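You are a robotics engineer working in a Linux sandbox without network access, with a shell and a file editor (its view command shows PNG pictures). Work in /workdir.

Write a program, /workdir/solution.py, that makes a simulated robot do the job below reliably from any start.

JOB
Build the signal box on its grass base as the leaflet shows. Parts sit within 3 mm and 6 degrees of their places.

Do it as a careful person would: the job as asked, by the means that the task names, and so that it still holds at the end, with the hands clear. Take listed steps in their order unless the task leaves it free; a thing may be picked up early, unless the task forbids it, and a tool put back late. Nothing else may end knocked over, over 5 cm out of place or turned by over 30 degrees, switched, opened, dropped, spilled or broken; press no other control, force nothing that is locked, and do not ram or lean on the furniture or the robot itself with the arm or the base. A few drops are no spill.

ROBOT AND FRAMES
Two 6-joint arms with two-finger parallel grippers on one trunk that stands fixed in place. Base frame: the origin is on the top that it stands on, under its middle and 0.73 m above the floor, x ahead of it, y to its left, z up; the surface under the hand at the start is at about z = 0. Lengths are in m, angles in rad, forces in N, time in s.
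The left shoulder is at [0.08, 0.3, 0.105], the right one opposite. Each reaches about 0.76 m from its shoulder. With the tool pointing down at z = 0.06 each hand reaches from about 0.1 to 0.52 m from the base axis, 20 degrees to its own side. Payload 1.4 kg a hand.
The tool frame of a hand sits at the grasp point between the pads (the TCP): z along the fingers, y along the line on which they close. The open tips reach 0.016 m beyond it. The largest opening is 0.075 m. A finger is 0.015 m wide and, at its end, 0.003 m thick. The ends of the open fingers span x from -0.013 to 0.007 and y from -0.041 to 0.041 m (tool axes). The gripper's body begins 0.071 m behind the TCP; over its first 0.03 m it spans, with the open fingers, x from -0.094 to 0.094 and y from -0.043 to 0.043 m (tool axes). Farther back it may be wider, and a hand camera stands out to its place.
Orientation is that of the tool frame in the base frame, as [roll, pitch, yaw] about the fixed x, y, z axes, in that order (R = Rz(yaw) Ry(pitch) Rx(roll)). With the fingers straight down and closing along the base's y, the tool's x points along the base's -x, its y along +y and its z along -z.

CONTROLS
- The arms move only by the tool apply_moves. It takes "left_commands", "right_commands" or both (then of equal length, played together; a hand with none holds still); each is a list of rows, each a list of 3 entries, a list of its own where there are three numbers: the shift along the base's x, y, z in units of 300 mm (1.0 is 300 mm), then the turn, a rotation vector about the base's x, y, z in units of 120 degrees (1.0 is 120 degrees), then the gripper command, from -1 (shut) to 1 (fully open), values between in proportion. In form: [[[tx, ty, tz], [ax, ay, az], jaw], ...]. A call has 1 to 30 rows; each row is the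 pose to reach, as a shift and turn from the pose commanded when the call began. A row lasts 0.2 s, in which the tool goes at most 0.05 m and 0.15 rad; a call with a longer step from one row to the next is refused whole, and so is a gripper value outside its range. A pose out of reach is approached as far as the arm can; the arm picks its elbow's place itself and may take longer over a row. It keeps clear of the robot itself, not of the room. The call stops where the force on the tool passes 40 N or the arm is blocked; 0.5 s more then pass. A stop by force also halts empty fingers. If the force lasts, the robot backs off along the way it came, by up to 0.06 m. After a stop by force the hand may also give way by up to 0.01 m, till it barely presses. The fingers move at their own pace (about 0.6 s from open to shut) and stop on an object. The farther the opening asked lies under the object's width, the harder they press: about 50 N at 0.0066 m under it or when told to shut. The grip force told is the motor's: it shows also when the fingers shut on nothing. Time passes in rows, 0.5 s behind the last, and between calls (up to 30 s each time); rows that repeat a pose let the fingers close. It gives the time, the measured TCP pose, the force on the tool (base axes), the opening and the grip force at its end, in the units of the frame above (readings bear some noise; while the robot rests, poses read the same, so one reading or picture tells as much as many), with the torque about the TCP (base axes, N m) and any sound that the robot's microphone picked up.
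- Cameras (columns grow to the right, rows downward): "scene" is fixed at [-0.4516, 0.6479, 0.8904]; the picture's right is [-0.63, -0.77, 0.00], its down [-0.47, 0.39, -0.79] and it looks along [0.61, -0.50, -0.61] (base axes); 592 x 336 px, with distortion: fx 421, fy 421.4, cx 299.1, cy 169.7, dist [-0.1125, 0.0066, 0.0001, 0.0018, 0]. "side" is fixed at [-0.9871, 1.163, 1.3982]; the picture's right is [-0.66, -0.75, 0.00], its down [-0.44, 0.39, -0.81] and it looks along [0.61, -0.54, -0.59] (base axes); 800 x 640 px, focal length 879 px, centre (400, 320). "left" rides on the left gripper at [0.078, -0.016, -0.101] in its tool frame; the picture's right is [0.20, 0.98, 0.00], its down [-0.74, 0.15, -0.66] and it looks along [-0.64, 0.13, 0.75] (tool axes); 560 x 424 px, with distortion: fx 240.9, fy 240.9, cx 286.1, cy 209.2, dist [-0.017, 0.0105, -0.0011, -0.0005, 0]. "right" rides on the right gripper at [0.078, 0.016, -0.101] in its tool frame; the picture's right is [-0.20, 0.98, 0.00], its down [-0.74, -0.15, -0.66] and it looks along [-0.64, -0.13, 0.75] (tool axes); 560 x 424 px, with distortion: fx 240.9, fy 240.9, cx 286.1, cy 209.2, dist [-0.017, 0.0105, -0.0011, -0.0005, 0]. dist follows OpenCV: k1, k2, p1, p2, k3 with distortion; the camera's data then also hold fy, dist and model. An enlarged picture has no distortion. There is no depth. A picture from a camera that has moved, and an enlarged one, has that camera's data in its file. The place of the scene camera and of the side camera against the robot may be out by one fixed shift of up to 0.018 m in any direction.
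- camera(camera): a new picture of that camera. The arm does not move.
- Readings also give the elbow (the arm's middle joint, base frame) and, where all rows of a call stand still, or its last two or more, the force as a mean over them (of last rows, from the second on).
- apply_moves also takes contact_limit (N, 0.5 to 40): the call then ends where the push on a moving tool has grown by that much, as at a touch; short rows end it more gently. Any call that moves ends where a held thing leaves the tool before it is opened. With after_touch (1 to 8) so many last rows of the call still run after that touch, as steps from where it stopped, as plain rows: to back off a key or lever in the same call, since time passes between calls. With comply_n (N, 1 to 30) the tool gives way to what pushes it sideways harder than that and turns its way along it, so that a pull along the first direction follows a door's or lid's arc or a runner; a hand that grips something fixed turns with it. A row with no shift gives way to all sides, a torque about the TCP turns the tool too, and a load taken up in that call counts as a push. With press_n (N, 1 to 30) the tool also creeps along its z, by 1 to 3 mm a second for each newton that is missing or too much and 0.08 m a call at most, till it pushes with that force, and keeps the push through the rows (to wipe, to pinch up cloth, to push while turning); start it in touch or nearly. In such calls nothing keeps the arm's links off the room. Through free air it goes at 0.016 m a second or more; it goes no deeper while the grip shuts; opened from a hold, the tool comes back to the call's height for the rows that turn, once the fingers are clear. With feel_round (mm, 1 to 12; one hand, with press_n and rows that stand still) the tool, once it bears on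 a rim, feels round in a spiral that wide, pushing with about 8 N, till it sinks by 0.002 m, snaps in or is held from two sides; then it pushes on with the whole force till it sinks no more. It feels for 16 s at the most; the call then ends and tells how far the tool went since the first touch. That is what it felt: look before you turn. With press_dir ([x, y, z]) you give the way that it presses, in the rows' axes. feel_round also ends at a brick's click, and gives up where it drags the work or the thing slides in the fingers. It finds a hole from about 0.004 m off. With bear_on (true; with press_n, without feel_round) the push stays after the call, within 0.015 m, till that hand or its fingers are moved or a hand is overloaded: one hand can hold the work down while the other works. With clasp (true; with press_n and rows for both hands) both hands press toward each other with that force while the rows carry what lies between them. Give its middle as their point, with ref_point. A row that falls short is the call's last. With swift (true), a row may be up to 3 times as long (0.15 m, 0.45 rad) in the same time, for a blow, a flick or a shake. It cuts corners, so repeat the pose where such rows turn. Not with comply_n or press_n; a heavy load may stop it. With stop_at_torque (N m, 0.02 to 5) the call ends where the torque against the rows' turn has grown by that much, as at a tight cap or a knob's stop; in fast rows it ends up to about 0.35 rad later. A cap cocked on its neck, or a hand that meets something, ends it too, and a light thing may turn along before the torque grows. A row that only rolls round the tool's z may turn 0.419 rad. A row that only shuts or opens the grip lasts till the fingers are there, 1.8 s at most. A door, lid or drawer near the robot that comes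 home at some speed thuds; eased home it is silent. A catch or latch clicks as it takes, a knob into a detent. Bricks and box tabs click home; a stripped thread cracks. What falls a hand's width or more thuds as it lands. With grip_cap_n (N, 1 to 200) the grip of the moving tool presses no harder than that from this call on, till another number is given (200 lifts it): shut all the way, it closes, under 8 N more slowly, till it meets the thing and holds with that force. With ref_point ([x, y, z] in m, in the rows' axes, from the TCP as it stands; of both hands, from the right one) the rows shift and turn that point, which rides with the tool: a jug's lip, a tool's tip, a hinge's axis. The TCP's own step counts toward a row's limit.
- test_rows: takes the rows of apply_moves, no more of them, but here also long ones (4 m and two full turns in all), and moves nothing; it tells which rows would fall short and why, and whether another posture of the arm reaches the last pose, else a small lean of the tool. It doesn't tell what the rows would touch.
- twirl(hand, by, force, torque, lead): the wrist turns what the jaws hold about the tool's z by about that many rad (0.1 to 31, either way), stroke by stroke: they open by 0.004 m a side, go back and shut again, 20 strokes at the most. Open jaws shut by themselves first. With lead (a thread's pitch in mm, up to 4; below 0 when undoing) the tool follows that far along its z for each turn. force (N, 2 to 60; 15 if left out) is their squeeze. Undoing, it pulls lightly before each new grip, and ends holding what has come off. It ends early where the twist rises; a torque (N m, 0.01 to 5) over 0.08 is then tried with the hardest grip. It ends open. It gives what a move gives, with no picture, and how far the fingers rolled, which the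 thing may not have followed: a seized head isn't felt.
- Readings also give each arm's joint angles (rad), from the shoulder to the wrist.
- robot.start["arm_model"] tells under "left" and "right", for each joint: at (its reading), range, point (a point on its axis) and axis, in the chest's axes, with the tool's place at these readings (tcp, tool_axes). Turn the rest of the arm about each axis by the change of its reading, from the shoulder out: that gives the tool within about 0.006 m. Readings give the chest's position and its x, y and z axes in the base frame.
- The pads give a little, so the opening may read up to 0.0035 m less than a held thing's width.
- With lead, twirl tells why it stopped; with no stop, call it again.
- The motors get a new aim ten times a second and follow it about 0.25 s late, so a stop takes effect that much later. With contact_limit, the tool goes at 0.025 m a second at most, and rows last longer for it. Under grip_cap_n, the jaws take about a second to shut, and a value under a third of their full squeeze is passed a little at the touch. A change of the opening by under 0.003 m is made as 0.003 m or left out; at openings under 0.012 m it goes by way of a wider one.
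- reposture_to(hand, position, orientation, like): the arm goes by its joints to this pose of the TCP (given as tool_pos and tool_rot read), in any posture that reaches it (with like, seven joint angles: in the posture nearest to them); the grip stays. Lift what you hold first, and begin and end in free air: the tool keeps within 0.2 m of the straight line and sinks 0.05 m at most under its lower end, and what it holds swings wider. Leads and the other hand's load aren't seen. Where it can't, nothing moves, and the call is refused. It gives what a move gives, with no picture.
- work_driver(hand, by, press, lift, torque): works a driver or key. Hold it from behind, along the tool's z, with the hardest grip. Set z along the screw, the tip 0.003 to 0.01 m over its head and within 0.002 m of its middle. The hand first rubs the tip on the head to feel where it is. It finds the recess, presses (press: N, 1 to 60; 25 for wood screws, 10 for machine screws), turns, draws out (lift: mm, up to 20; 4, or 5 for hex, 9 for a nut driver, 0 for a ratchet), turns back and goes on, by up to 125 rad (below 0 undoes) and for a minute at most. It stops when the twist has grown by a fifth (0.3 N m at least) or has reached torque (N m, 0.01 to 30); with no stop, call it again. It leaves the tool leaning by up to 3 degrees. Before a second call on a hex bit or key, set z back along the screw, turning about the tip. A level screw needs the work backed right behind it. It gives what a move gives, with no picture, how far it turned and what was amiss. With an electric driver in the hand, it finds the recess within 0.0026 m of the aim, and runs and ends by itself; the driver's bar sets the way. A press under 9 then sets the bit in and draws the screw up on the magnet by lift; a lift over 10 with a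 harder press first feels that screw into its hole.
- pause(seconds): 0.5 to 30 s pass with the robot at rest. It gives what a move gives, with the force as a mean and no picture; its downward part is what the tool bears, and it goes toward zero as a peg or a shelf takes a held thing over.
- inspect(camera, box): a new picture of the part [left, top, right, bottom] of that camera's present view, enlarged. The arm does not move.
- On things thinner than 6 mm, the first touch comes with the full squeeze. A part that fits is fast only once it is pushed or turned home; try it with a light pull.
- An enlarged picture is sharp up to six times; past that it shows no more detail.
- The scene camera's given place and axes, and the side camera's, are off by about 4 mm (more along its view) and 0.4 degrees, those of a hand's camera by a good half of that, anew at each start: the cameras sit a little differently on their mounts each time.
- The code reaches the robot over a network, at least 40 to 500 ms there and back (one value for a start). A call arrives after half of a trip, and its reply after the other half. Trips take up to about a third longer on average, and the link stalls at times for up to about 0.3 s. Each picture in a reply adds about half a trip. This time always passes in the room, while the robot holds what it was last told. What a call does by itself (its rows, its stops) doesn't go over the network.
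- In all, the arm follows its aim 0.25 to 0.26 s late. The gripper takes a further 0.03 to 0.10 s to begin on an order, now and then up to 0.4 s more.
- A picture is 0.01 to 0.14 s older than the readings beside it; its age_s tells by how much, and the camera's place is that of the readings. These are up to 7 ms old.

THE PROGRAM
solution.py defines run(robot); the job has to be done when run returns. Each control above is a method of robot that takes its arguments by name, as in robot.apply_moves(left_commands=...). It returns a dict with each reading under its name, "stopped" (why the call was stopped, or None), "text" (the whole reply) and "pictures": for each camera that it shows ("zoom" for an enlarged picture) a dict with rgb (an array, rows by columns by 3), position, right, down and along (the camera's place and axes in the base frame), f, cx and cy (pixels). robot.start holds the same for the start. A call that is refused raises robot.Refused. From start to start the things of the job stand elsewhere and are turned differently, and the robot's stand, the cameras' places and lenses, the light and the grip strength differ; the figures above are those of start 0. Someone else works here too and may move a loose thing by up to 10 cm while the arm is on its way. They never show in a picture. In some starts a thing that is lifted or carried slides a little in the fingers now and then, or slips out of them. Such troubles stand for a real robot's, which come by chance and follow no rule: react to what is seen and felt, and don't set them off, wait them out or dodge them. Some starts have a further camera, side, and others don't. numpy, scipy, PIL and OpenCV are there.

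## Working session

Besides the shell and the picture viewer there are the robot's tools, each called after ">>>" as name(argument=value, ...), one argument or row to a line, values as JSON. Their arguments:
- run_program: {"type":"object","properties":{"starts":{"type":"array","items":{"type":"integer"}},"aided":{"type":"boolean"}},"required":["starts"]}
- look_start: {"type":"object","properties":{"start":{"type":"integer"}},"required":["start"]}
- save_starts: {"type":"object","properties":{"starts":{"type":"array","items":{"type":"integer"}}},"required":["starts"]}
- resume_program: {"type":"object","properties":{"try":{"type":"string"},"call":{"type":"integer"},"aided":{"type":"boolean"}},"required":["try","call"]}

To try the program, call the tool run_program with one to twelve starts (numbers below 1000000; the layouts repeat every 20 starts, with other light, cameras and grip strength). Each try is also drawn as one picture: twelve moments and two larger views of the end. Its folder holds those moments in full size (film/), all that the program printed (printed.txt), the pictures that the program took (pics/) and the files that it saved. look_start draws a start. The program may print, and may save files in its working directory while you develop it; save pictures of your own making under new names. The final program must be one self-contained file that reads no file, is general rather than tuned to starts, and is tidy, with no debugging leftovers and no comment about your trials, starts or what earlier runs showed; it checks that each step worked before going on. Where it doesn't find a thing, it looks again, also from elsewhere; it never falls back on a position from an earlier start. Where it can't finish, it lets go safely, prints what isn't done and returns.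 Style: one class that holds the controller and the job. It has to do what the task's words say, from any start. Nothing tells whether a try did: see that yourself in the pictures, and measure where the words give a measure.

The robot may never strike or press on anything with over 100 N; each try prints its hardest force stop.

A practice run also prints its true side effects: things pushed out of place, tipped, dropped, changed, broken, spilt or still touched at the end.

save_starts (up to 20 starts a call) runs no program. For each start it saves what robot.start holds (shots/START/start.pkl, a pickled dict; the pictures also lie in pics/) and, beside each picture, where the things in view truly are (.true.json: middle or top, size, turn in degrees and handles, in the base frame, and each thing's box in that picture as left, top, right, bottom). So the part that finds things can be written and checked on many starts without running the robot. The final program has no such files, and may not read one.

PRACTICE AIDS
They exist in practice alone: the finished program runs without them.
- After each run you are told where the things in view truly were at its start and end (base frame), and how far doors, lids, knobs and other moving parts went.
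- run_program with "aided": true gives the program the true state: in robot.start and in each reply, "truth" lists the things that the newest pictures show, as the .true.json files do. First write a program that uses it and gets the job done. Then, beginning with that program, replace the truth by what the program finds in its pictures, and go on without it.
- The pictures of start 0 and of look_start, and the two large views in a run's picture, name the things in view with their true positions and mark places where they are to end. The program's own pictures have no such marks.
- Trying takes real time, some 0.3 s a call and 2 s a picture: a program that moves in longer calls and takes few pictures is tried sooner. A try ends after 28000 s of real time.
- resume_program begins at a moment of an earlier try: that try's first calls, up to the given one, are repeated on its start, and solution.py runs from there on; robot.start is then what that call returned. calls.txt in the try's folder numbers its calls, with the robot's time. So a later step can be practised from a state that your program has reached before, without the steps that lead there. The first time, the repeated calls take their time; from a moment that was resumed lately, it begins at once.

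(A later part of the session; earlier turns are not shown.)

```bash
cd /workdir && wc -l src/* dev/*.py dev/*.sh && cat src/f_job.py
```

```text
    77 src/a_math.py
    39 src/b_col.py
   133 src/b_geo.py
   117 src/c_parts.py
   265 src/d_vis.py
   123 src/e_arm.py
   710 src/f_job.py
    48 dev/base0.py
    24 dev/cal1.py
    42 dev/camfit.py
    26 dev/col1.py
    18 dev/col2.py
    71 dev/devtail.py
    38 dev/dv.py
    19 dev/e1.py
    16 dev/e2.py
    37 dev/e3.py
    13 dev/e4.py
    24 dev/e5.py
    20 dev/e6.py
     9 dev/ed.py
    21 dev/fake.py
    39 dev/feas.py
    97 dev/geo.py
    39 dev/gmm.py
    46 dev/kin.py
    37 dev/lib.py
    13 dev/mont.py
     2 dev/opts.py
    54 dev/parts.py
    20 dev/pf2.py
    21 dev/pf3.py
    47 dev/pf4.py
    27 dev/pfit.py
    15 dev/rec.py
    56 dev/rect.py
    43 dev/shp.py
    20 dev/t1.py
    12 dev/t10.py
    12 dev/t11.py
     7 dev/t12.py
     8 dev/t13.py
     5 dev/t14.py
    11 dev/t15.py
    24 dev/t16.py
     6 dev/t17.py
    20 dev/t18.py
    25 dev/t19.py
     8 dev/t2.py
    20 dev/t20.py
     4 dev/t21.py
    12 dev/t22.py
     7 dev/t23.py
    22 dev/t3.py
     8 dev/t4.py
    10 dev/t5.py
     6 dev/t6.py
     9 dev/t7.py
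     8 dev/t8.py
    12 dev/t9.py
    88 dev/tail.py
    23 dev/tail1.py
     5 dev/upd.py
     3 dev/mk.sh
     2 dev/mkdev.sh
  2843 total


# ---------------------------------------------------------------- the job

BACK_WALL = 0.68              # how far ahead the arms may go at the most
SURE = 0.5                    # the share of a thing's edges that must fit for it to count as seen
STRADDLE = (0.014, 0.009, 0.006)    # how much wider than a part the fingers open to take it, as the room allows
RELEASE = (0.009, 0.006)            # the same, to let it go
SEARCH_ORDER = ("base", "roof", "cabin", "floor", "window wall", "long wall", "stairs", "door wall", "short wall",
                "levers", "chimney", "butt", "stove")


class Builder:
    """Builds the signal box. A step that goes wrong raises RuntimeError, and the part is tried afresh."""

    def __init__(self, robot):
        self.robot, self.reading = robot, dict(robot.start)
        self.rng = np.random.default_rng(0)
        self.table = paint_table()
        self.kit = make_kit()
        self.things = {**self.kit, **make_furniture()}
        self.lost = set(self.things)
        self.grasps = lru_cache(None)(lambda name: grasps_of(self.kit[name]))
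        self.misses, self.setbacks = dict.fromkeys(self.kit, 0), dict.fromkeys(self.kit, 0)
        self.width = 0
        self.q = {hand: joints_for(inv(SHOULDER[hand]) @ self.read(hand)) for hand in HANDS}
        self.jaw = dict.fromkeys(HANDS, WIDEST)
        self.errors = {hand: USUAL_ERRORS.copy() for hand in HANDS}
        self.lens = robot.start["pictures"]
        self.mount = {hand: inv(self.read(hand)) @ prepare(self.lens[hand]).told for hand in HANDS}
        self.pose = {**{EYE[hand]: self.mount[hand] for hand in HANDS}, **dict.fromkeys(self.things, np.eye(4))}
        self.parent = {**{EYE[hand]: hand for hand in HANDS}, **dict.fromkeys(self.things)}
        blocks = {**dict.fromkeys(HANDS, np.diag(ARM_DEVIATIONS ** 2)), **dict.fromkeys(EYE.values(), spread(1.5, 0.25)),
                  **dict.fromkeys(self.things, np.zeros((6, 6)))}
        ends = np.cumsum([len(block) for block in blocks.values()])
        self.slot = {key: slice(end - len(blocks[key]), end) for key, end in zip(blocks, ends)}
        self.cov = block_diag(*blocks.values())
        self.views = []
        self.ground, self.front, self.sides = 0.09, 0.5, (-0.38, 0.65)

    # ---- what is where: one Kalman filter over the arms' errors, the cameras' mounts and the things

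    def read(self, hand):
        return pose(self.reading[hand + "_tool_pos"], Rotation.from_euler("xyz", self.reading[hand + "_tool_rot"]).as_rotvec())

    def known(self):
        return [name for name in self.things if not self.lost & {name, self.parent[name]}]

    def where(self, key):
        if key in HANDS:
            return true_links(key, self.q[key], self.errors[key])[-1]
        return np.eye(4) if key is None else self.where(self.parent[key]) @ self.pose[key]

    def locate(self, key):
        """The pose of a hand, camera or thing, and how it changes with the filter's state."""
        J = np.zeros((6, len(self.cov)))
        if key in HANDS:
            tools = true_links(key, self.q[key], self.errors[key] + 1e-5 * np.eye(25, 24, -1))[:, -1]
            J[:, self.slot[key]] = (inv(tools[0]) @ tools[1:])[:, [0, 1, 2, 2, 0, 1], [3, 3, 3, 1, 2, 0]].T / 1e-5
        elif key is not None:
            J = adjoint(inv(self.pose[key])) @ self.locate(self.parent[key])[1]
            J[:, self.slot[key]] += np.eye(6)
        return self.where(key), J

    def relate(self, viewer, key):
        """Like locate, as seen from another hand, camera or thing."""
        (A, JA), (B, JB) = self.locate(viewer), self.locate(key)
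        return inv(A) @ B, JB - adjoint(inv(B) @ A) @ JA

    def assume(self, name, T, covariance):
        slot = self.slot[name]
        self.pose[name], self.parent[name] = T, None
        self.lost.discard(name)
        self.cov[slot], self.cov[:, slot] = 0, 0
        self.cov[slot, slot] = covariance

    def attach(self, name, parent):
        """From now on the thing moves with that hand or thing, or with nothing."""
        change = np.eye(len(self.cov))
        self.pose[name], change[self.slot[name]] = self.relate(parent, name)
        self.parent[name], self.cov = parent, change @ self.cov @ change.T

    def loosen(self, name, covariance):
        self.cov[self.slot[name], self.slot[name]] += covariance

    def doubt(self, name):
        """How a thing may have shifted unnoticed: in the fingers, in its seat or on the table."""
        if self.parent[name] in HANDS:
            return about(inv(self.pose[name]) @ at(z=8), spread((5, 0.3, 5), (0.7, 8, 0.7)))
        middle = pose(self.things[name].middle, twist_of(inv(self.where(name)))[3:])
        return about(middle, spread(1.5, 2) if self.parent[name] else spread((6, 6, 0.5), (0.5, 0.5, 5)))

    def correct(self, viewer, name, seen, information):
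        """Takes in a measured pose of a thing, given with its information."""
        total = np.zeros(len(self.cov))
        for _ in range(2):
            T, H = self.relate(viewer, name)
            gain = self.cov @ H.T @ np.linalg.solve(np.eye(6) + information @ H @ self.cov @ H.T, information)
            step = gain @ (twist_of(inv(T) @ seen) + H @ total) - total
            total += step
            for hand in HANDS:
                self.errors[hand] += step[self.slot[hand]]
            for key in self.pose:
                self.pose[key] = self.pose[key] @ nudge(step[self.slot[key]])
        self.cov -= gain @ H @ self.cov
        self.cov = (self.cov + self.cov.T) / 2

    def posture(self, joints):
        """Notes the arms' joint readings; a joint's play is forgotten as it turns."""
        for hand, q in joints.items():
            kept = np.exp(-np.maximum(np.abs(q - self.q[hand]) - 3e-4, 0) / 0.3)
            play = np.arange(len(self.cov))[self.slot[hand]][18:]
            self.errors[hand][18:] *= kept
            self.cov[play] *= kept[:, None]
            self.cov[:, play] *= kept
            self.cov[play, play] += (1 - kept ** 2) * PLAY ** 2
            self.q[hand] = q

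    # ---- looking

    def snap(self, hand, window=None):
        """A picture from a hand's camera: all of it, or a window enlarged."""
        if window is None:
            view = prepare(self.robot.camera(camera=hand)["pictures"][hand])
        else:
            view = prepare(self.robot.inspect(camera=hand, box=[int(v) for v in window])["pictures"]["zoom"])
        self.posture({hand: joints_for(inv(SHOULDER[hand]) @ view.told @ inv(self.mount[hand]))})
        view.hand, view.table, view.q = hand, self.table, dict(self.q)
        view.grippers = {h: gripper(h, round(self.reading[h + "_opening"] / MM)) for h in HANDS}
        arms = np.concatenate([self.arm_balls(h, self.q[h])[:14 if h != hand else 9] for h in HANDS] + [MAST])
        view.arms = behind_balls(view, carry(inv(self.where(EYE[hand])), arms[:, :3]), arms[:, 3])
        return view

    def window(self, hand, points):
        """The part of a hand camera's picture that holds some points."""
        lens = self.lens[hand]
        size, seen = np.array(lens["rgb"].shape[1::-1]), carry(inv(self.where(EYE[hand])), points)
        px = np.clip(seen[:, :2] / np.maximum(seen[:, 2:], MM) * lens["f"] + (lens["cx"], lens["cy"]), 0, size)
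        span = size * np.clip(((np.ptp(px, axis=0) + 24) / size).max(), 1 / 6, 0.75)
        corner = np.clip((px.min(0) + px.max(0) - span) / 2, 0, size - span)
        return *corner, *(corner + span)

    def scene(self, view, without=None):
        """All that is known, as the view's camera should see it."""
        camera = inv(self.where(EYE[view.hand]))
        return ([(self.things[name], camera @ self.where(name)) for name in self.known() if name != without]
                + [(view.grippers[hand], camera @ self.where(hand)) for hand in HANDS])

    def measure(self, view, name):
        """Fits a known thing to a view and learns from it. True if it is there, False if not, None if the view can't tell."""
        thing, eye, others = self.things[name], EYE[view.hand], self.scene(view, name)
        T, H = self.relate(eye, name)
        noise = about(pose(thing.middle, twist_of(inv(T))[3:]),
                      spread((0.25, 0.25, 0.3 + 0.1 * norm(T[:3, 3]) / norm(thing.half)), 0.15))
        prior = H @ self.cov @ H.T + noise
        due = outline(view, [(thing, T)] + others, [1.3, 3], 300).contrast.sum()
        if due < 16:
            return None
        fit = align(view, [(thing, T)] + others, prior, self.rng)
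        if not fit or fit.quality < 0.65:
            wider = align(view, [(thing, T)] + others, prior + self.doubt(name), self.rng)
            fit = wider if wider and wider.quality > (fit.quality + 0.12 if fit else 0) else fit
        if not fit or fit.quality < SURE:
            return False if due > 40 and (not fit or fit.quality < 0.3) else None
        information = np.linalg.solve(np.eye(6) + 0.3 * fit.information @ noise, 0.3 * fit.information)
        miss = twist_of(inv(T) @ fit.pose)
        if miss @ np.linalg.solve(np.eye(6) + information @ H @ self.cov @ H.T, information) @ miss > 25:
            self.loosen(name, self.doubt(name))
        self.correct(eye, name, fit.pose, information)
        return True

    def observe(self, hand, points=None):
        """Takes a picture, of all or round some points, and measures the parts in it. Returns those that it shows."""
        view = self.snap(hand, None if points is None else self.window(hand, points))
        shown = []
        for name in filter(self.kit.__contains__, self.known()):
            there = self.measure(view, name)
            if there is not None:
                self.misses[name] = 0 if there else self.misses[name] + 1
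            if there:
                shown.append(name)
        return shown

    def recall(self, view):
        """Notes, from all that has been learnt since, where a kept view was taken and what stood round it."""
        self.posture(view.q)
        view.camera = self.where(EYE[view.hand])
        view.around = self.scene(view)

    def likeness(self, name, T, views, most):
        """The share of a thing's edges that fit a guess at its pose, in the views that show it best."""
        thing = self.things[name]
        riders = [(self.things[rider], T @ self.pose[rider]) for rider in self.kit if self.parent[rider] == name]
        scenes = [[(shape, inv(view.camera) @ P) for shape, P in [(thing, T)] + riders] + view.around for view in views]
        counts = np.array([outline(view, scene, [1.3, 3], 2000).contrast.sum() for view, scene in zip(views, scenes)])
        fitting, due = 0, 20
        for i in np.argsort(-counts)[:min(most, (counts >= 12).sum())]:
            fit = align(views[i], scenes[i], about(pose(thing.middle), spread(3, 2.5 if name == "base" else 0.1 / norm(thing.half))), self.rng)
            weights = np.where(fit.edge.contrast, 1, 0.5) if fit else np.ones(counts[i])
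            fitting, due = fitting + (weights @ fit.fits if fit else 0), due + weights.sum()
        return fitting / due

    def search(self, name, views):
        """The pose at which a part best fits the views, on any side and anywhere, and how well."""
        thing = self.things[name]
        found = [T for rest in thing.rests for T in guesses(thing, rest, views, self.rng)[:4]]
        if not found:
            return None, 0
        found = sorted(found, key=lambda T: -self.likeness(name, T, views, 2))[:2]
        found += [T @ pose(thing.middle) @ at(yaw=180) @ pose(-thing.middle) for T in found if len(thing.turns) == 1]
        likenesses = [self.likeness(name, T, views, 6) for T in found]
        return found[np.argmax(likenesses)], max(likenesses)

    def adopt(self, name, T, views):
        """Takes a pose for a part's and refines it, and the arms' errors with it, in the views."""
        thing = self.things[name]
        if name == "base":
            T, doubt = raised(T, -T[2, 3]), spread((30, 30, 0.3), (0.1, 0.1, 10))
        else:
            doubt = spread(4, (0.7, 0.7, 0.2 / norm(thing.half)))
        self.assume(name, T, about(pose(thing.middle, twist_of(inv(T))[3:]), doubt))
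        self.misses[name] = 0
        for view in views:
            self.posture(view.q)
            self.measure(view, name)

    def uncover(self, views):
        for view in views:
            self.recall(view)
            hidden = [entry for entry in view.around + [(FEET, inv(view.camera))] if entry[0] is not self.things["wall board"]]
            view.clear = ~(view.arms | covered(view, hidden))
            view.free = view.clear & ~off_table(view)

    def find(self, names):
        """Searches the kept views for parts. Returns those not found, each with the likeliest pose if there is one."""
        missing = {}
        self.uncover(self.views)
        for name in sorted(names, key=SEARCH_ORDER.index):
            T, likeness = self.search(name, self.views)
            if likeness < SURE:
                missing[name] = T if likeness > 0.3 else None
                continue
            self.adopt(name, T, self.views)
            for view in self.views:
                self.recall(view)
                view.free &= ~covered(view, [(self.things[name], inv(view.camera) @ self.where(name))])
        self.take({})
        return missing

    def seek(self, missing):
        """Looks for parts till all are found: near their likely poses, and all over the table."""
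        for attempt in range(8):
            if not missing:
                return
            hints = [T[:3, 3] for T in missing.values() if T is not None and attempt % 3 != 2]
            areas = [(hint, (0.1, 0.1)) for hint in hints] or [((0.3, y), (0.22, 0.3)) for y in both(0.25)]
            for middle, half in areas:
< truncated lines 325-498 >
...ng(self, hand, tool, height):
        """How much of a height the tool can rise from a pose."""
        heights = np.linspace(0, height, 11)
        return heights[np.cumprod(leeway(self.solve(hand, raised(tool, heights))) > 0).sum() - 1] if leeway(self.solve(hand, tool)) > 0 else 0

    def rise(self, hand, height):
        self.reach(hand, raised(self.where(hand), self.ceiling(hand, self.where(hand), height)), pace=0.007)

    def park(self, hand):
        rest = np.array([0.1 * np.sign(SHOULDER[hand][1, 3]), -0.45, 1.6, 1.3, 0, 0])
        if np.abs(self.q[hand] - rest).max() > 0.1:
            self.travel(hand, rest)

    def set_jaw(self, hand, opening):
        self.jaw[hand] = float(np.clip(opening, 0, WIDEST))
        self.play(hand, [self.read(hand)] * 3)

    # ---- planning

    def seats(self, name):
        thing = self.things[name]
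        return self.where(thing.on) @ thing.place @ thing.turns

    def spots(self, name):
        """Free places on the table or on a board at which a part can be set down to be taken anew."""
        thing, count = self.things[name], 1500
        rests = np.array([raised(rest, -carry(rest, thing.solid.probes)[:, 2].min()) for rest in thing.rests[:1 + (name in ("butt", "stove", "chimney"))]])
        poses = level_poses(self.rng.uniform((0.15, -0.4, 0, -np.pi), (0.47, 0.4, 0, np.pi), (count, 4))) @ self.rng.choice(rests, count)
        on = {board: (np.abs(carry(inv(self.where(board)) @ poses, thing.box)[..., :2]) < self.things[board].half[:2] - 0.015).all((1, 2))
              for board in ("wall board", "roof board")}
        poses = raised(poses, 8 * MM * (on["wall board"] | on["roof board"]))
        free = np.ones(count, bool)
        for other in set(self.known()) - {name}:
            free &= gap(thing.solid, raised(poses, 0.015 * on.get(other, 0)), self.things[other].solid, self.where(other)) > 0.012
        return poses[free][:120]

    def strain(self, hand, tools, lift):
        """A quick cost of tool poses that are reached from above: their lean, and the joints' nearness to their limits."""
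        flat = tools.reshape(-1, 4, 4)
        cost = np.full(len(flat), np.inf)
        i = np.flatnonzero(flat[:, 2, 2] < 0.02)
        slack = np.minimum(leeway(self.solve(hand, flat[i])), leeway(self.solve(hand, raised(flat[i], lift))))
        i, slack = i[slack > 0.03], slack[slack > 0.03]
        above = (flat[i, 2, :3] @ gripper(hand, 30).probes.T).min(1) + flat[i, 2, 3] > 1.5 * MM
        cost[i] = np.where(above, (np.arccos(-flat[i, 2, 2].clip(-1)) / 0.6) ** 2 + (np.maximum(0.25 - slack, 0) / 0.15) ** 2, np.inf)
        return cost.reshape(tools.shape[:-2])

    def tightness(self, hand, tool, width, gaps, lift, without):
        """The cost of too little room at a tool pose and above it, and the opening that leaves the most."""
        q, options = self.solve(hand, raised(tool, np.array([0, 0.25, 0.5, 1]) * lift)), []
        least = -2 * MM if self.load(hand) else 0.8 * MM
        for extra in gaps:
            room = self.room(hand, q, width + extra, MAST, without).min()
            cost = sum((max(0, 4 * MM - clearance) / (2 * MM)) ** 2 for clearance in (room, extra / 2))
            options.append((cost if room > least else np.inf, width + extra))
            if not least - (extra - gaps[-1]) / 2 < room < 4 * MM:
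                break
        return min(options)

    def headroom(self, name, T):
        """How far a part is lifted from a pose, or starts above it."""
        near_seat = apart(self.things[name], T, self.seats(name)).min() < 0.06
        return 0.02 + self.things[name].entry if near_seat else 0.04

    def transfer(self, name, source, goals, extra=0):
        """The best hand, grasp and goal for one move of a part; with no source, it is held already."""
        if source is None:
            hands, tools, widths, costs = [self.parent[name]], inv(self.pose[name])[None], [self.width], np.zeros(1)
        else:
            hands, (tools, widths, costs) = HANDS, self.grasps(name)
            costs = costs + self.rng.exponential(0.4 * self.setbacks[name] + 1e-3, len(costs))
        lift, options = self.headroom(name, goals[0]), []
        for hand in hands:
            picks = costs if source is None else costs + self.strain(hand, source @ tools, self.headroom(name, source))
            usable = np.flatnonzero(picks < np.inf)
            totals = picks[usable, None] + self.strain(hand, goals @ tools[usable, None], lift) + extra
            for g, row in zip(usable, totals):
                options += [(row[goal], hand, g, goal) for goal in np.argsort(row)[:4 if source is not None else 40] if row[goal] < np.inf]
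        best, at_source = SimpleNamespace(cost=np.inf), {}
        for cost, hand, g, goal in sorted(options)[:2500]:
            if cost > best.cost - 0.2:
                break
            if (hand, g) not in at_source:
                at_source[hand, g] = (0, None) if source is None else self.tightness(
                    hand, source @ tools[g], widths[g], STRADDLE, self.headroom(name, source), None)
            picking, straddle = at_source[hand, g]
            if cost + picking < best.cost:
                putting, release = self.tightness(hand, goals[goal] @ tools[g], widths[g], RELEASE, lift, name)
                if cost + picking + putting < best.cost:
                    best = SimpleNamespace(cost=cost + picking + putting, hand=hand, grasp=tools[g], width=widths[g],
                                           straddle=straddle, release=release, goal=goal, spot=None)
        return best

    def plan(self, name):
        """How to get a part to its seat: at once, or by way of a spot where it is taken anew."""
        source = None if self.parent[name] in HANDS else self.where(name)
        best = self.transfer(name, source, self.seats(name))
        if best.cost < 9 or best.cost < np.inf and name.endswith("wall"):
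            return best
        spots, (tools, _, costs) = self.spots(name), self.grasps(name)
        onward = np.full(len(spots), np.inf)
        for hand in HANDS:
            seating = costs + self.strain(hand, self.seats(name) @ tools[:, None], self.headroom(name, self.seats(name)[0])).min(1)
            usable = np.argsort(seating)[:400]
            onward = np.minimum(onward, (seating[usable] + self.strain(hand, spots[:, None] @ tools[usable], 0.04)).min(1))
        for _ in range(6 * (not name.endswith("wall"))):
            first = self.transfer(name, source, spots, onward)
            if first.cost >= best.cost:
                break
            first.spot = spots[first.goal]
            first.cost += self.imagine(name, first.spot) - onward[first.goal] + 2
            onward[first.goal] = np.inf
            best = min(best, first, key=lambda option: option.cost)
        if best.cost == np.inf:
            raise RuntimeError(f"no way to take the {name} to its place")
        return best

    def imagine(self, name, T):
        """What it would cost to seat a part if it stood at another pose."""
        now = self.pose[name], self.parent[name]
        self.pose[name], self.parent[name] = T, None
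        cost = self.transfer(name, T, self.seats(name)).cost
        self.pose[name], self.parent[name] = now
        return cost

    def station(self, hand, name, goal):
        """Takes the other hand's camera to where it best sees the held part go in."""
        watcher, thing = OTHER[hand], self.things[name]
        tools = raised(goal @ inv(self.pose[name]), np.array([0, thing.entry, self.headroom(name, goal) + 0.03]))
        worker = self.arm_balls(hand, np.r_[self.solve(hand, tools), [self.q[hand]]])
        points = carry(raised(goal, np.array([0, thing.entry])), self.rng.choice(thing.edge.points, 40)).reshape(-1, 3)
        q, cameras = self.vantages(watcher, points, 0.16, 0.45)
        free = np.flatnonzero(self.room(watcher, q, others=worker.reshape(-1, 4)) > 0.03)[:60]
        scene = [(self.things[n].solid, self.where(n)) for n in self.known() if n != name] + [(gripper(hand, round(self.width / MM)), tools[1])]
        own = (tools[1] @ self.pose[EYE[hand]])[:3, 3] - points.mean(0)
        merits = []
        for camera in cameras[free]:
            seen, sight = carry(inv(camera), points), camera[:3, 3] - points.mean(0)
            depth = cast([(shape, inv(camera) @ T) for shape, T in scene], seen[:, :2] / seen[:, 2:])[0]
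            shown = (depth > seen[:, 2] - 2 * MM) & (coverage(camera, points)[0] > 0) & ~blocked(carry(inv(camera), worker[1, :14, :3]), worker[1, :14, 3], seen[:, :2] / seen[:, 2:])
            merits.append(shown.mean() * (0.3 + norm(np.cross(own, sight)) / norm(own) / norm(sight)) / norm(sight) ** 0.5)
        if merits:
            self.travel(watcher, q[free[np.argmax(merits)]])

    # ---- handling

    def surroundings(self, name, poses, margin):
        thing = self.things[name]
        return carry(np.array(poses), thing.box + np.sign(thing.box - thing.middle) * margin).reshape(-1, 3)

    def check(self, hand, name):
        """Measures a part in an enlarged picture, and gives it up as lost if it isn't there."""
        shown = name in self.observe(hand, self.surroundings(name, [self.where(name)], 0.008))
        if not shown and self.misses[name]:
            raise RuntimeError(f"the {name} is not where it was")
        return shown

    def holds(self, hand):
        return max(self.width - 4 * MM, 0.5 * MM) < self.reading[hand + "_opening"] < self.width + 2 * MM

    def pick(self, name, plan):
        hand, lift = plan.hand, self.headroom(name, self.where(name))

        def tool(height=0):
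            return raised(self.where(name) @ plan.grasp, height)

        self.park(OTHER[hand])
        self.jaw[hand] = min(WIDEST, plan.width + 0.04)
        self.travel(hand, self.solve(hand, tool(lift)))
        self.observe(hand)
        self.check(hand, name)
        self.jaw[hand] = plan.straddle
        self.settle(hand, tool(0.6 * lift), 1.2 * MM)
        self.check(hand, name)
        for height in (5 * MM, 0):
            if self.reach(hand, tool(height), pace=0.005, contact_limit=8) and self.where(hand)[2, 3] > tool(2 * MM)[2, 3]:
                raise RuntimeError(f"the fingers met something on their way down to the {name}")
        self.width = plan.width
        self.set_jaw(hand, 0)
        if not self.holds(hand):
            raise RuntimeError(f"the fingers missed the {name}")
        self.attach(name, hand)
        self.loosen(name, about(inv(self.pose[name]), spread(1, 1.5)))
        self.rise(hand, lift)

    def watch(self, hand, name, goal):
        """Measures the held part and what is round its goal, with both hands' cameras."""
        points = self.surroundings(name, [self.where(name), goal], 0.015)
        return [self.observe(eye, points) for eye in (hand, OTHER[hand])]

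    def above(self, name, goal):
        """How high the highest corner of a part is above where it should be."""
        corners = self.things[name].box
        return (carry(self.where(name), corners) - carry(goal, corners))[:, 2].max()

    def lower(self, hand, name, goal, force):
        """Lets the held part straight down till it bears on something."""
        while (height := self.above(name, goal)) > -2 * MM:
            if self.reach(hand, raised(goal, max(height - 0.015, -3 * MM)) @ inv(self.pose[name]), pace=0.002, contact_limit=force) or height < 0.012:
                return

    def feel(self, hand):
        """Feels round for the hole with a held part that bears on its rim."""
        self.play(hand, [self.read(hand)] * 2, press_n=5, press_dir=[0, 0, -1], feel_round=3)

    def put(self, name, plan):
        hand, thing = plan.hand, self.things[name]
        entry = thing.entry if plan.spot is None else 0

        def goal(height=0):
            return raised(self.seats(name)[plan.goal] if plan.spot is None else plan.spot, height)

        self.station(hand, name, goal())
        self.travel(hand, self.solve(hand, goal(self.headroom(name, goal())) @ inv(self.pose[name])))
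        self.loosen(name, 0.04 * self.doubt(name))
        self.observe(hand)
        self.watch(hand, name, goal())
        if self.misses["base"] > 1:
            raise RuntimeError("the base is not where it was")
        for attempt in range(6):
            inside = self.above(name, goal()) < entry - 8 * MM
            if not inside:
                self.settle(hand, goal(entry + 4 * MM) @ inv(self.pose[name]), MM)
                self.watch(hand, name, goal())
                if self.stray(hand, goal(entry + 4 * MM) @ inv(self.pose[name])) > (0.7 * MM if entry else 2 * MM):
                    self.settle(hand, goal(entry + 4 * MM) @ inv(self.pose[name]), 0.6 * MM)
            self.lower(hand, name, goal(), 10 if inside else 5)
            if entry and self.above(name, goal()) > max(entry - 3 * MM, 2.5 * MM):
                self.feel(hand)
                self.lower(hand, name, goal(), 5)
            self.watch(hand, name, goal())
            if self.above(name, goal()) < 2.2 * MM:
                break
        else:
            raise RuntimeError(f"the {name} doesn't go in")
        self.set_jaw(hand, plan.release)
        self.attach(name, "base" if plan.spot is None else None)
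        self.loosen(name, about(pose(thing.middle), spread(0.7, 1)))
        self.rise(hand, self.headroom(name, goal()))
        self.watch(hand, name, goal())

    def seated(self, name):
        if name not in self.known() or self.parent[name] in HANDS:
            return False
        miss = [twist_of(inv(seat) @ self.where(name)) for seat in self.seats(name)]
        return any(norm(m[:3]) < 2.5 * MM and norm(m[3:5 if self.things[name].round else 6]) < 4.5 * DEG for m in miss)

    def fit(self, name):
        if self.parent[name] not in HANDS:
            self.pick(name, self.plan(name))
        self.put(name, self.plan(name))

    def recover(self):
        """Gets the hands clear after a setback, and finds what has been dropped or moved."""
        for hand in HANDS:
            name = self.load(hand)
            if name and not self.holds(hand):
                self.attach(name, None)
                self.misses[name] = 1
            elif not name and self.reading[hand + "_opening"] < self.width + 4 * MM:
                self.set_jaw(hand, self.width + RELEASE[-1])
            if self.where(hand)[2, 3] < 0.2:
                self.rise(hand, 0.06)
        for name in self.kit:
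            if name in self.lost or self.misses[name] and self.parent[name] is None:
                self.refind(name)

    def build(self):
        self.survey()
        for name in list(self.kit)[1:]:
            while not self.seated(name):
                try:
                    self.fit(name)
                except RuntimeError:
                    self.setbacks[name] += 1
                    if self.setbacks[name] > 4:
                        raise
                    self.recover()
        for hand in HANDS:
            self.park(hand)
```

```bash
cd /workdir && sed -n 255,440p src/f_job.py
```

```text
            hints = [T[:3, 3] for T in missing.values() if T is not None and attempt % 3 != 2]
            areas = [(hint, (0.1, 0.1)) for hint in hints] or [((0.3, y), (0.22, 0.3)) for y in both(0.25)]
            for middle, half in areas:
                hand = "left" if middle[1] > 0.06 else "right"
                hand = OTHER[hand] if self.load(hand) else hand
                self.park(OTHER[hand])
                for _ in range(2):
                    self.scout(hand, middle, half)
            missing = self.find(missing)
        if missing:
            raise RuntimeError("can't find the " + ", ".join(missing))

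    def find_panel(self, name, near):
        self.lost.add(name)
        self.uncover(self.views)
        self.assume(name, panel_near(self.things[name], near, self.views, self.rng), 0)
        self.take({})

    def survey(self):
        """Looks over the table, tunes both arms on the base, and finds the leaflet, the parts and their boards."""
        for hand in HANDS:
            self.park(hand)
        for hand in HANDS:
            side = np.sign(SHOULDER[hand][1, 3])
            for middle, half in [((0.3, 0), (0.1, 0.12))] * 2 + [((0.3, 0.23 * side), (0.21, 0.32))] * 5 + [((0.54, 0.2 * side), (0.04, 0.2))]:
                self.scout(hand, middle, half)
            self.park(hand)
        self.uncover(self.views)
        self.views.sort(key=lambda view: -(view.free & (self.table[view.cells.ravel(), PAINT["grass"]] > 1)).sum() / view.f ** 2)
        for view in self.views[:6]:
            T, likeness = self.search("base", [view])
            if likeness > SURE:
                self.adopt("base", T, self.views)
                break
        self.find_panel("leaflet", (0.52, self.where("base")[1, 3]))
        self.lost.add("base")
        self.seek(self.find(self.kit))
        for board, names in (("wall board", ("window wall", "short wall", "floor", "levers")), ("roof board", ("roof", "cabin", "stairs"))):
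            self.find_panel(board, np.mean([self.where(name)[:3, 3] for name in names], 0))
        self.ground, self.front = 0, BACK_WALL
        self.sides = min(self.where(board)[1, 3] for board in ("wall board", "roof board")) - 0.26, 0.75

    def refind(self, name):
        """Looks anew for a part that isn't where it was, with the arms kept above it."""
        last = self.where(name)
        tallest = max(carry(self.where(n), self.things[n].box)[:, 2].max() for n in self.kit if name in (n, self.parent[n]))
        self.lost.add(name)
        self.parent[name], self.views, self.ground = None, [], min(tallest, 0.12)
        self.seek({name: last})
        self.ground = 0

    # ---- moving

    def solve(self, hand, tools):
        """The joint readings at which the tool truly has these poses."""
        errors = self.errors[hand]
        q = joints_for(inv(SHOULDER[hand] @ nudge(errors[:6])) @ tools)
        return q - bend(q - errors[6:12], errors)

    def load(self, hand):
        return next((name for name in self.known() if self.parent[name] == hand), None)

    def arm_balls(self, hand, q):
        return balls(true_links(hand, q, self.errors[hand]))

    def room(self, hand, q, opening=None, others=None, without=None):
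        """The clearance of an arm, and of what it holds, at several joint readings."""
        frames = true_links(hand, q, self.errors[hand])
        tools, spheres, load = frames[:, -1], balls(frames), self.load(hand)
        movers = [(gripper(hand, round((opening or self.reading[hand + "_opening"]) / MM)), tools)]
        if load and load != without:
            movers.append((self.things[load].solid, tools @ self.pose[load]))
        middles, radii = spheres[:, 4:14, :3], spheres[0, 4:14, 3]
        others = self.arm_balls(OTHER[hand], self.q[OTHER[hand]]) if others is None else others
        gaps = [ball_gap(spheres[:, 2:], np.r_[others, MAST]) - 0.01, ball_gap(spheres[:, 14:], spheres[:, :6]) + 0.01]
        for points, radius in [(middles, radii)] + [(carry(poses, shape.corners.reshape(-1, 3) if shape is not movers[0][0] else shape.probes), 0)
                                                    for shape, poses in movers]:
            x, y, z = np.moveaxis(points, -1, 0)
            fences = [z - self.ground, 0.9 * (np.minimum(self.front + 0.4 * z, BACK_WALL) - x), y - self.sides[0], self.sides[1] - y]
            gaps.append((np.min(fences, 0) - radius).min(1))
        for name in self.known():
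            if name not in (load, without):
                solid, T = self.things[name].solid, self.where(name)
                gaps += [gap(shape, poses, solid, T) for shape, poses in movers]
                gaps.append((nearness(solid, carry(inv(T), middles)) - radii).min(1))
        return np.min(gaps, 0)

    def take(self, reply):
        self.reading.update(reply)
        self.posture({hand: joints_for(inv(SHOULDER[hand]) @ self.read(hand)) for hand in HANDS})

    def play(self, hand, poses, **options):
        """Runs through tool poses as they are read; True if a touch that was felt for has ended it.
        Each call starts from the pose reached, which makes up for the soft joints."""
        for first in range(0, len(poses), 30):
            start = poses[first - 1] if first else self.read(hand)
            rows = [[((T[:3, 3] - start[:3, 3]) / 0.3).tolist(), (twist_of(T @ inv(start))[3:] / (120 * DEG)).tolist(),
                     2 * self.jaw[hand] / WIDEST - 1] for T in poses[first:first + 30]]
            self.take(self.robot.apply_moves(**{hand + "_commands": rows}, **options))
            if self.load(hand) and self.jaw[hand] == 0 and not self.holds(hand):
                raise RuntimeError(f"the {self.load(hand)} has slipped out of the fingers")
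            if self.reading["stopped"] and not options:
                raise RuntimeError(f"the {hand} arm was stopped: {self.reading['stopped']}")
            if self.reading["stopped"]:
                return True
        return False

    def follow(self, hand, path, pace, **options):
        """Runs along joint readings, easing in and out, at no more than the given way in each row."""
        tools = links(path)[:, -1]
        turns = Rotation.from_matrix(tools[1:, :3, :3] @ tools[:-1, :3, :3].transpose(0, 2, 1)).magnitude()
        way = np.r_[0, np.cumsum(np.maximum(norm(np.diff(tools[:, :3, 3], axis=0)) / pace, turns / 0.13) + 1e-9)]
        share = np.linspace(0, 1, int(1.5 * way[-1]) + 2)[1:]
        q = np.stack([np.interp(way[-1] * share ** 2 * (3 - 2 * share), way, angles) for angles in path.T], 1)
        return self.play(hand, SHOULDER[hand] @ links(np.r_[q, q[-1:], q[-1:]])[:, -1], **options)

    def travel(self, hand, goal):
        """Goes by the joints to a posture, over or round whatever is in the way."""
        start = self.q[hand]
        ends = self.room(hand, np.array([start, goal]))
        for attempt in range(80):
            detours = (self.rng.normal(size=(2, 6)) * attempt / 150 + np.array([0, -1, 0, 0.5, 0, 0]) * min(attempt, 8) / 16)
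            stops = [start, *np.clip(np.array([start, goal]) + detours, LIMITS[0] + 0.03, LIMITS[1] - 0.03), goal]
            path = np.concatenate([np.linspace(a, b, 2 + int(norm((b - a) * (3, 3, 2, 2, 1, 1)) / 0.15)) for a, b in zip(stops, stops[1:])])
            tips = links(path)[:, -1, :3, 3]
            needed = np.minimum(0.02, np.minimum(ends[0] + 0.15 * norm(tips - tips[0]), ends[1] + 0.15 * norm(tips - tips[-1])))
            if (self.room(hand, path) > needed - 0.002).all():
                return self.follow(hand, path, 0.025 if self.load(hand) else 0.04)
        raise RuntimeError(f"the {hand} arm has no free way")

    def vantages(self, hand, points, near, far):
        """Joint readings at which the hand's camera looks at some of these points, and its poses there."""
        count = 6000
        turns = Rotation.from_euler("ZYZ", self.rng.uniform((0, 105, 0), (360, 175, 360), (count, 3)), degrees=True)
        cameras = (pose(self.rng.choice(points, count), turns.as_rotvec())
                   @ pose(np.outer(self.rng.uniform(near, far, count), (0, 0, -1)), self.rng.uniform((-0.45, -0.35, 0), (-0.25, 0.35, 0), (count, 3))))
        q = self.solve(hand, cameras @ inv(self.pose[EYE[hand]]))
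        good = np.flatnonzero(leeway(q) > 0.08)[:400]
        return q[good], cameras[good]

    def scout(self, hand, middle, half):
        """Takes pictures that show as much of an area as can be from a new side, and keeps them for searching."""
        points = np.c_[np.clip(middle[:2] + self.rng.uniform(-1, 1, (200, 2)) * half, (0.08, -SIDE), (FRONT, SIDE)), np.full(200, 0.02)]
        q, cameras = self.vantages(hand, points, 0.2, 0.38)
        shown, sights = coverage(cameras, points)
        novelty = np.ones(shown.shape)
        for view in self.views:
            shown_before, sights_before = coverage(view.told, points)
            novelty *= np.sqrt(1 - shown_before * np.maximum(0.4, 1 - norm(sights - sights_before)) + 1e-3)
        merit = (shown * novelty).sum(1) * (self.room(hand, q) > 0.025)
        if merit.any():
            self.travel(hand, q[merit.argmax()])
            self.views += [self.snap(hand, window) for window in ((0, 0, 300, 225), (260, 0, 560, 225))]

    def reach(self, hand, *targets, pace=0.01, **options):
        """Goes straight through true tool poses."""
        stops = [self.where(hand), *targets]
        path = self.solve(hand, np.concatenate([a @ nudge(np.linspace(0, 1, 8)[:, None] * twist_of(inv(a) @ b)) for a, b in zip(stops, stops[1:])]))
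        if leeway(path[-1]) < -0.02:
            raise RuntimeError(f"a pose is out of the {hand} arm's reach")
        return self.follow(hand, path, pace, **options)

    def stray(self, hand, target):
        """How far the fingertips, or the corners of what they hold, are to the side of where a tool pose has them."""
        load = self.load(hand)
        points = carry(self.pose[load], self.things[load].box) if load else np.array([(0, y, 0.016) for y in both(0.02)])
        misses = carry(self.where(hand), points) - carry(target, points)
        return norm(misses * (1, 1, 0.25)).max()

    def settle(self, hand, target, tolerance):
        """Comes down to a true tool pose, again if it is missed: the joints' friction then acts alike each time."""
        for attempt in range(4):
            self.reach(hand, raised(target, self.ceiling(hand, target, 0.012)), target, pace=0.004)
            if self.stray(hand, target) < tolerance * (1 + attempt / 3):
                return

    def ceiling(self, hand, tool, height):
        """How much of a height the tool can rise from a pose."""
        heights = np.linspace(0, height, 11)
        return heights[np.cumprod(leeway(self.solve(hand, raised(tool, heights))) > 0).sum() - 1] if leeway(self.solve(hand, tool)) > 0 else 0

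    def rise(self, hand, height):
        self.reach(hand, raised(self.where(hand), self.ceiling(hand, self.where(hand), height)), pace=0.007)

    def park(self, hand):
        rest = np.array([0.1 * np.sign(SHOULDER[hand][1, 3]), -0.45, 1.6, 1.3, 0, 0])
```

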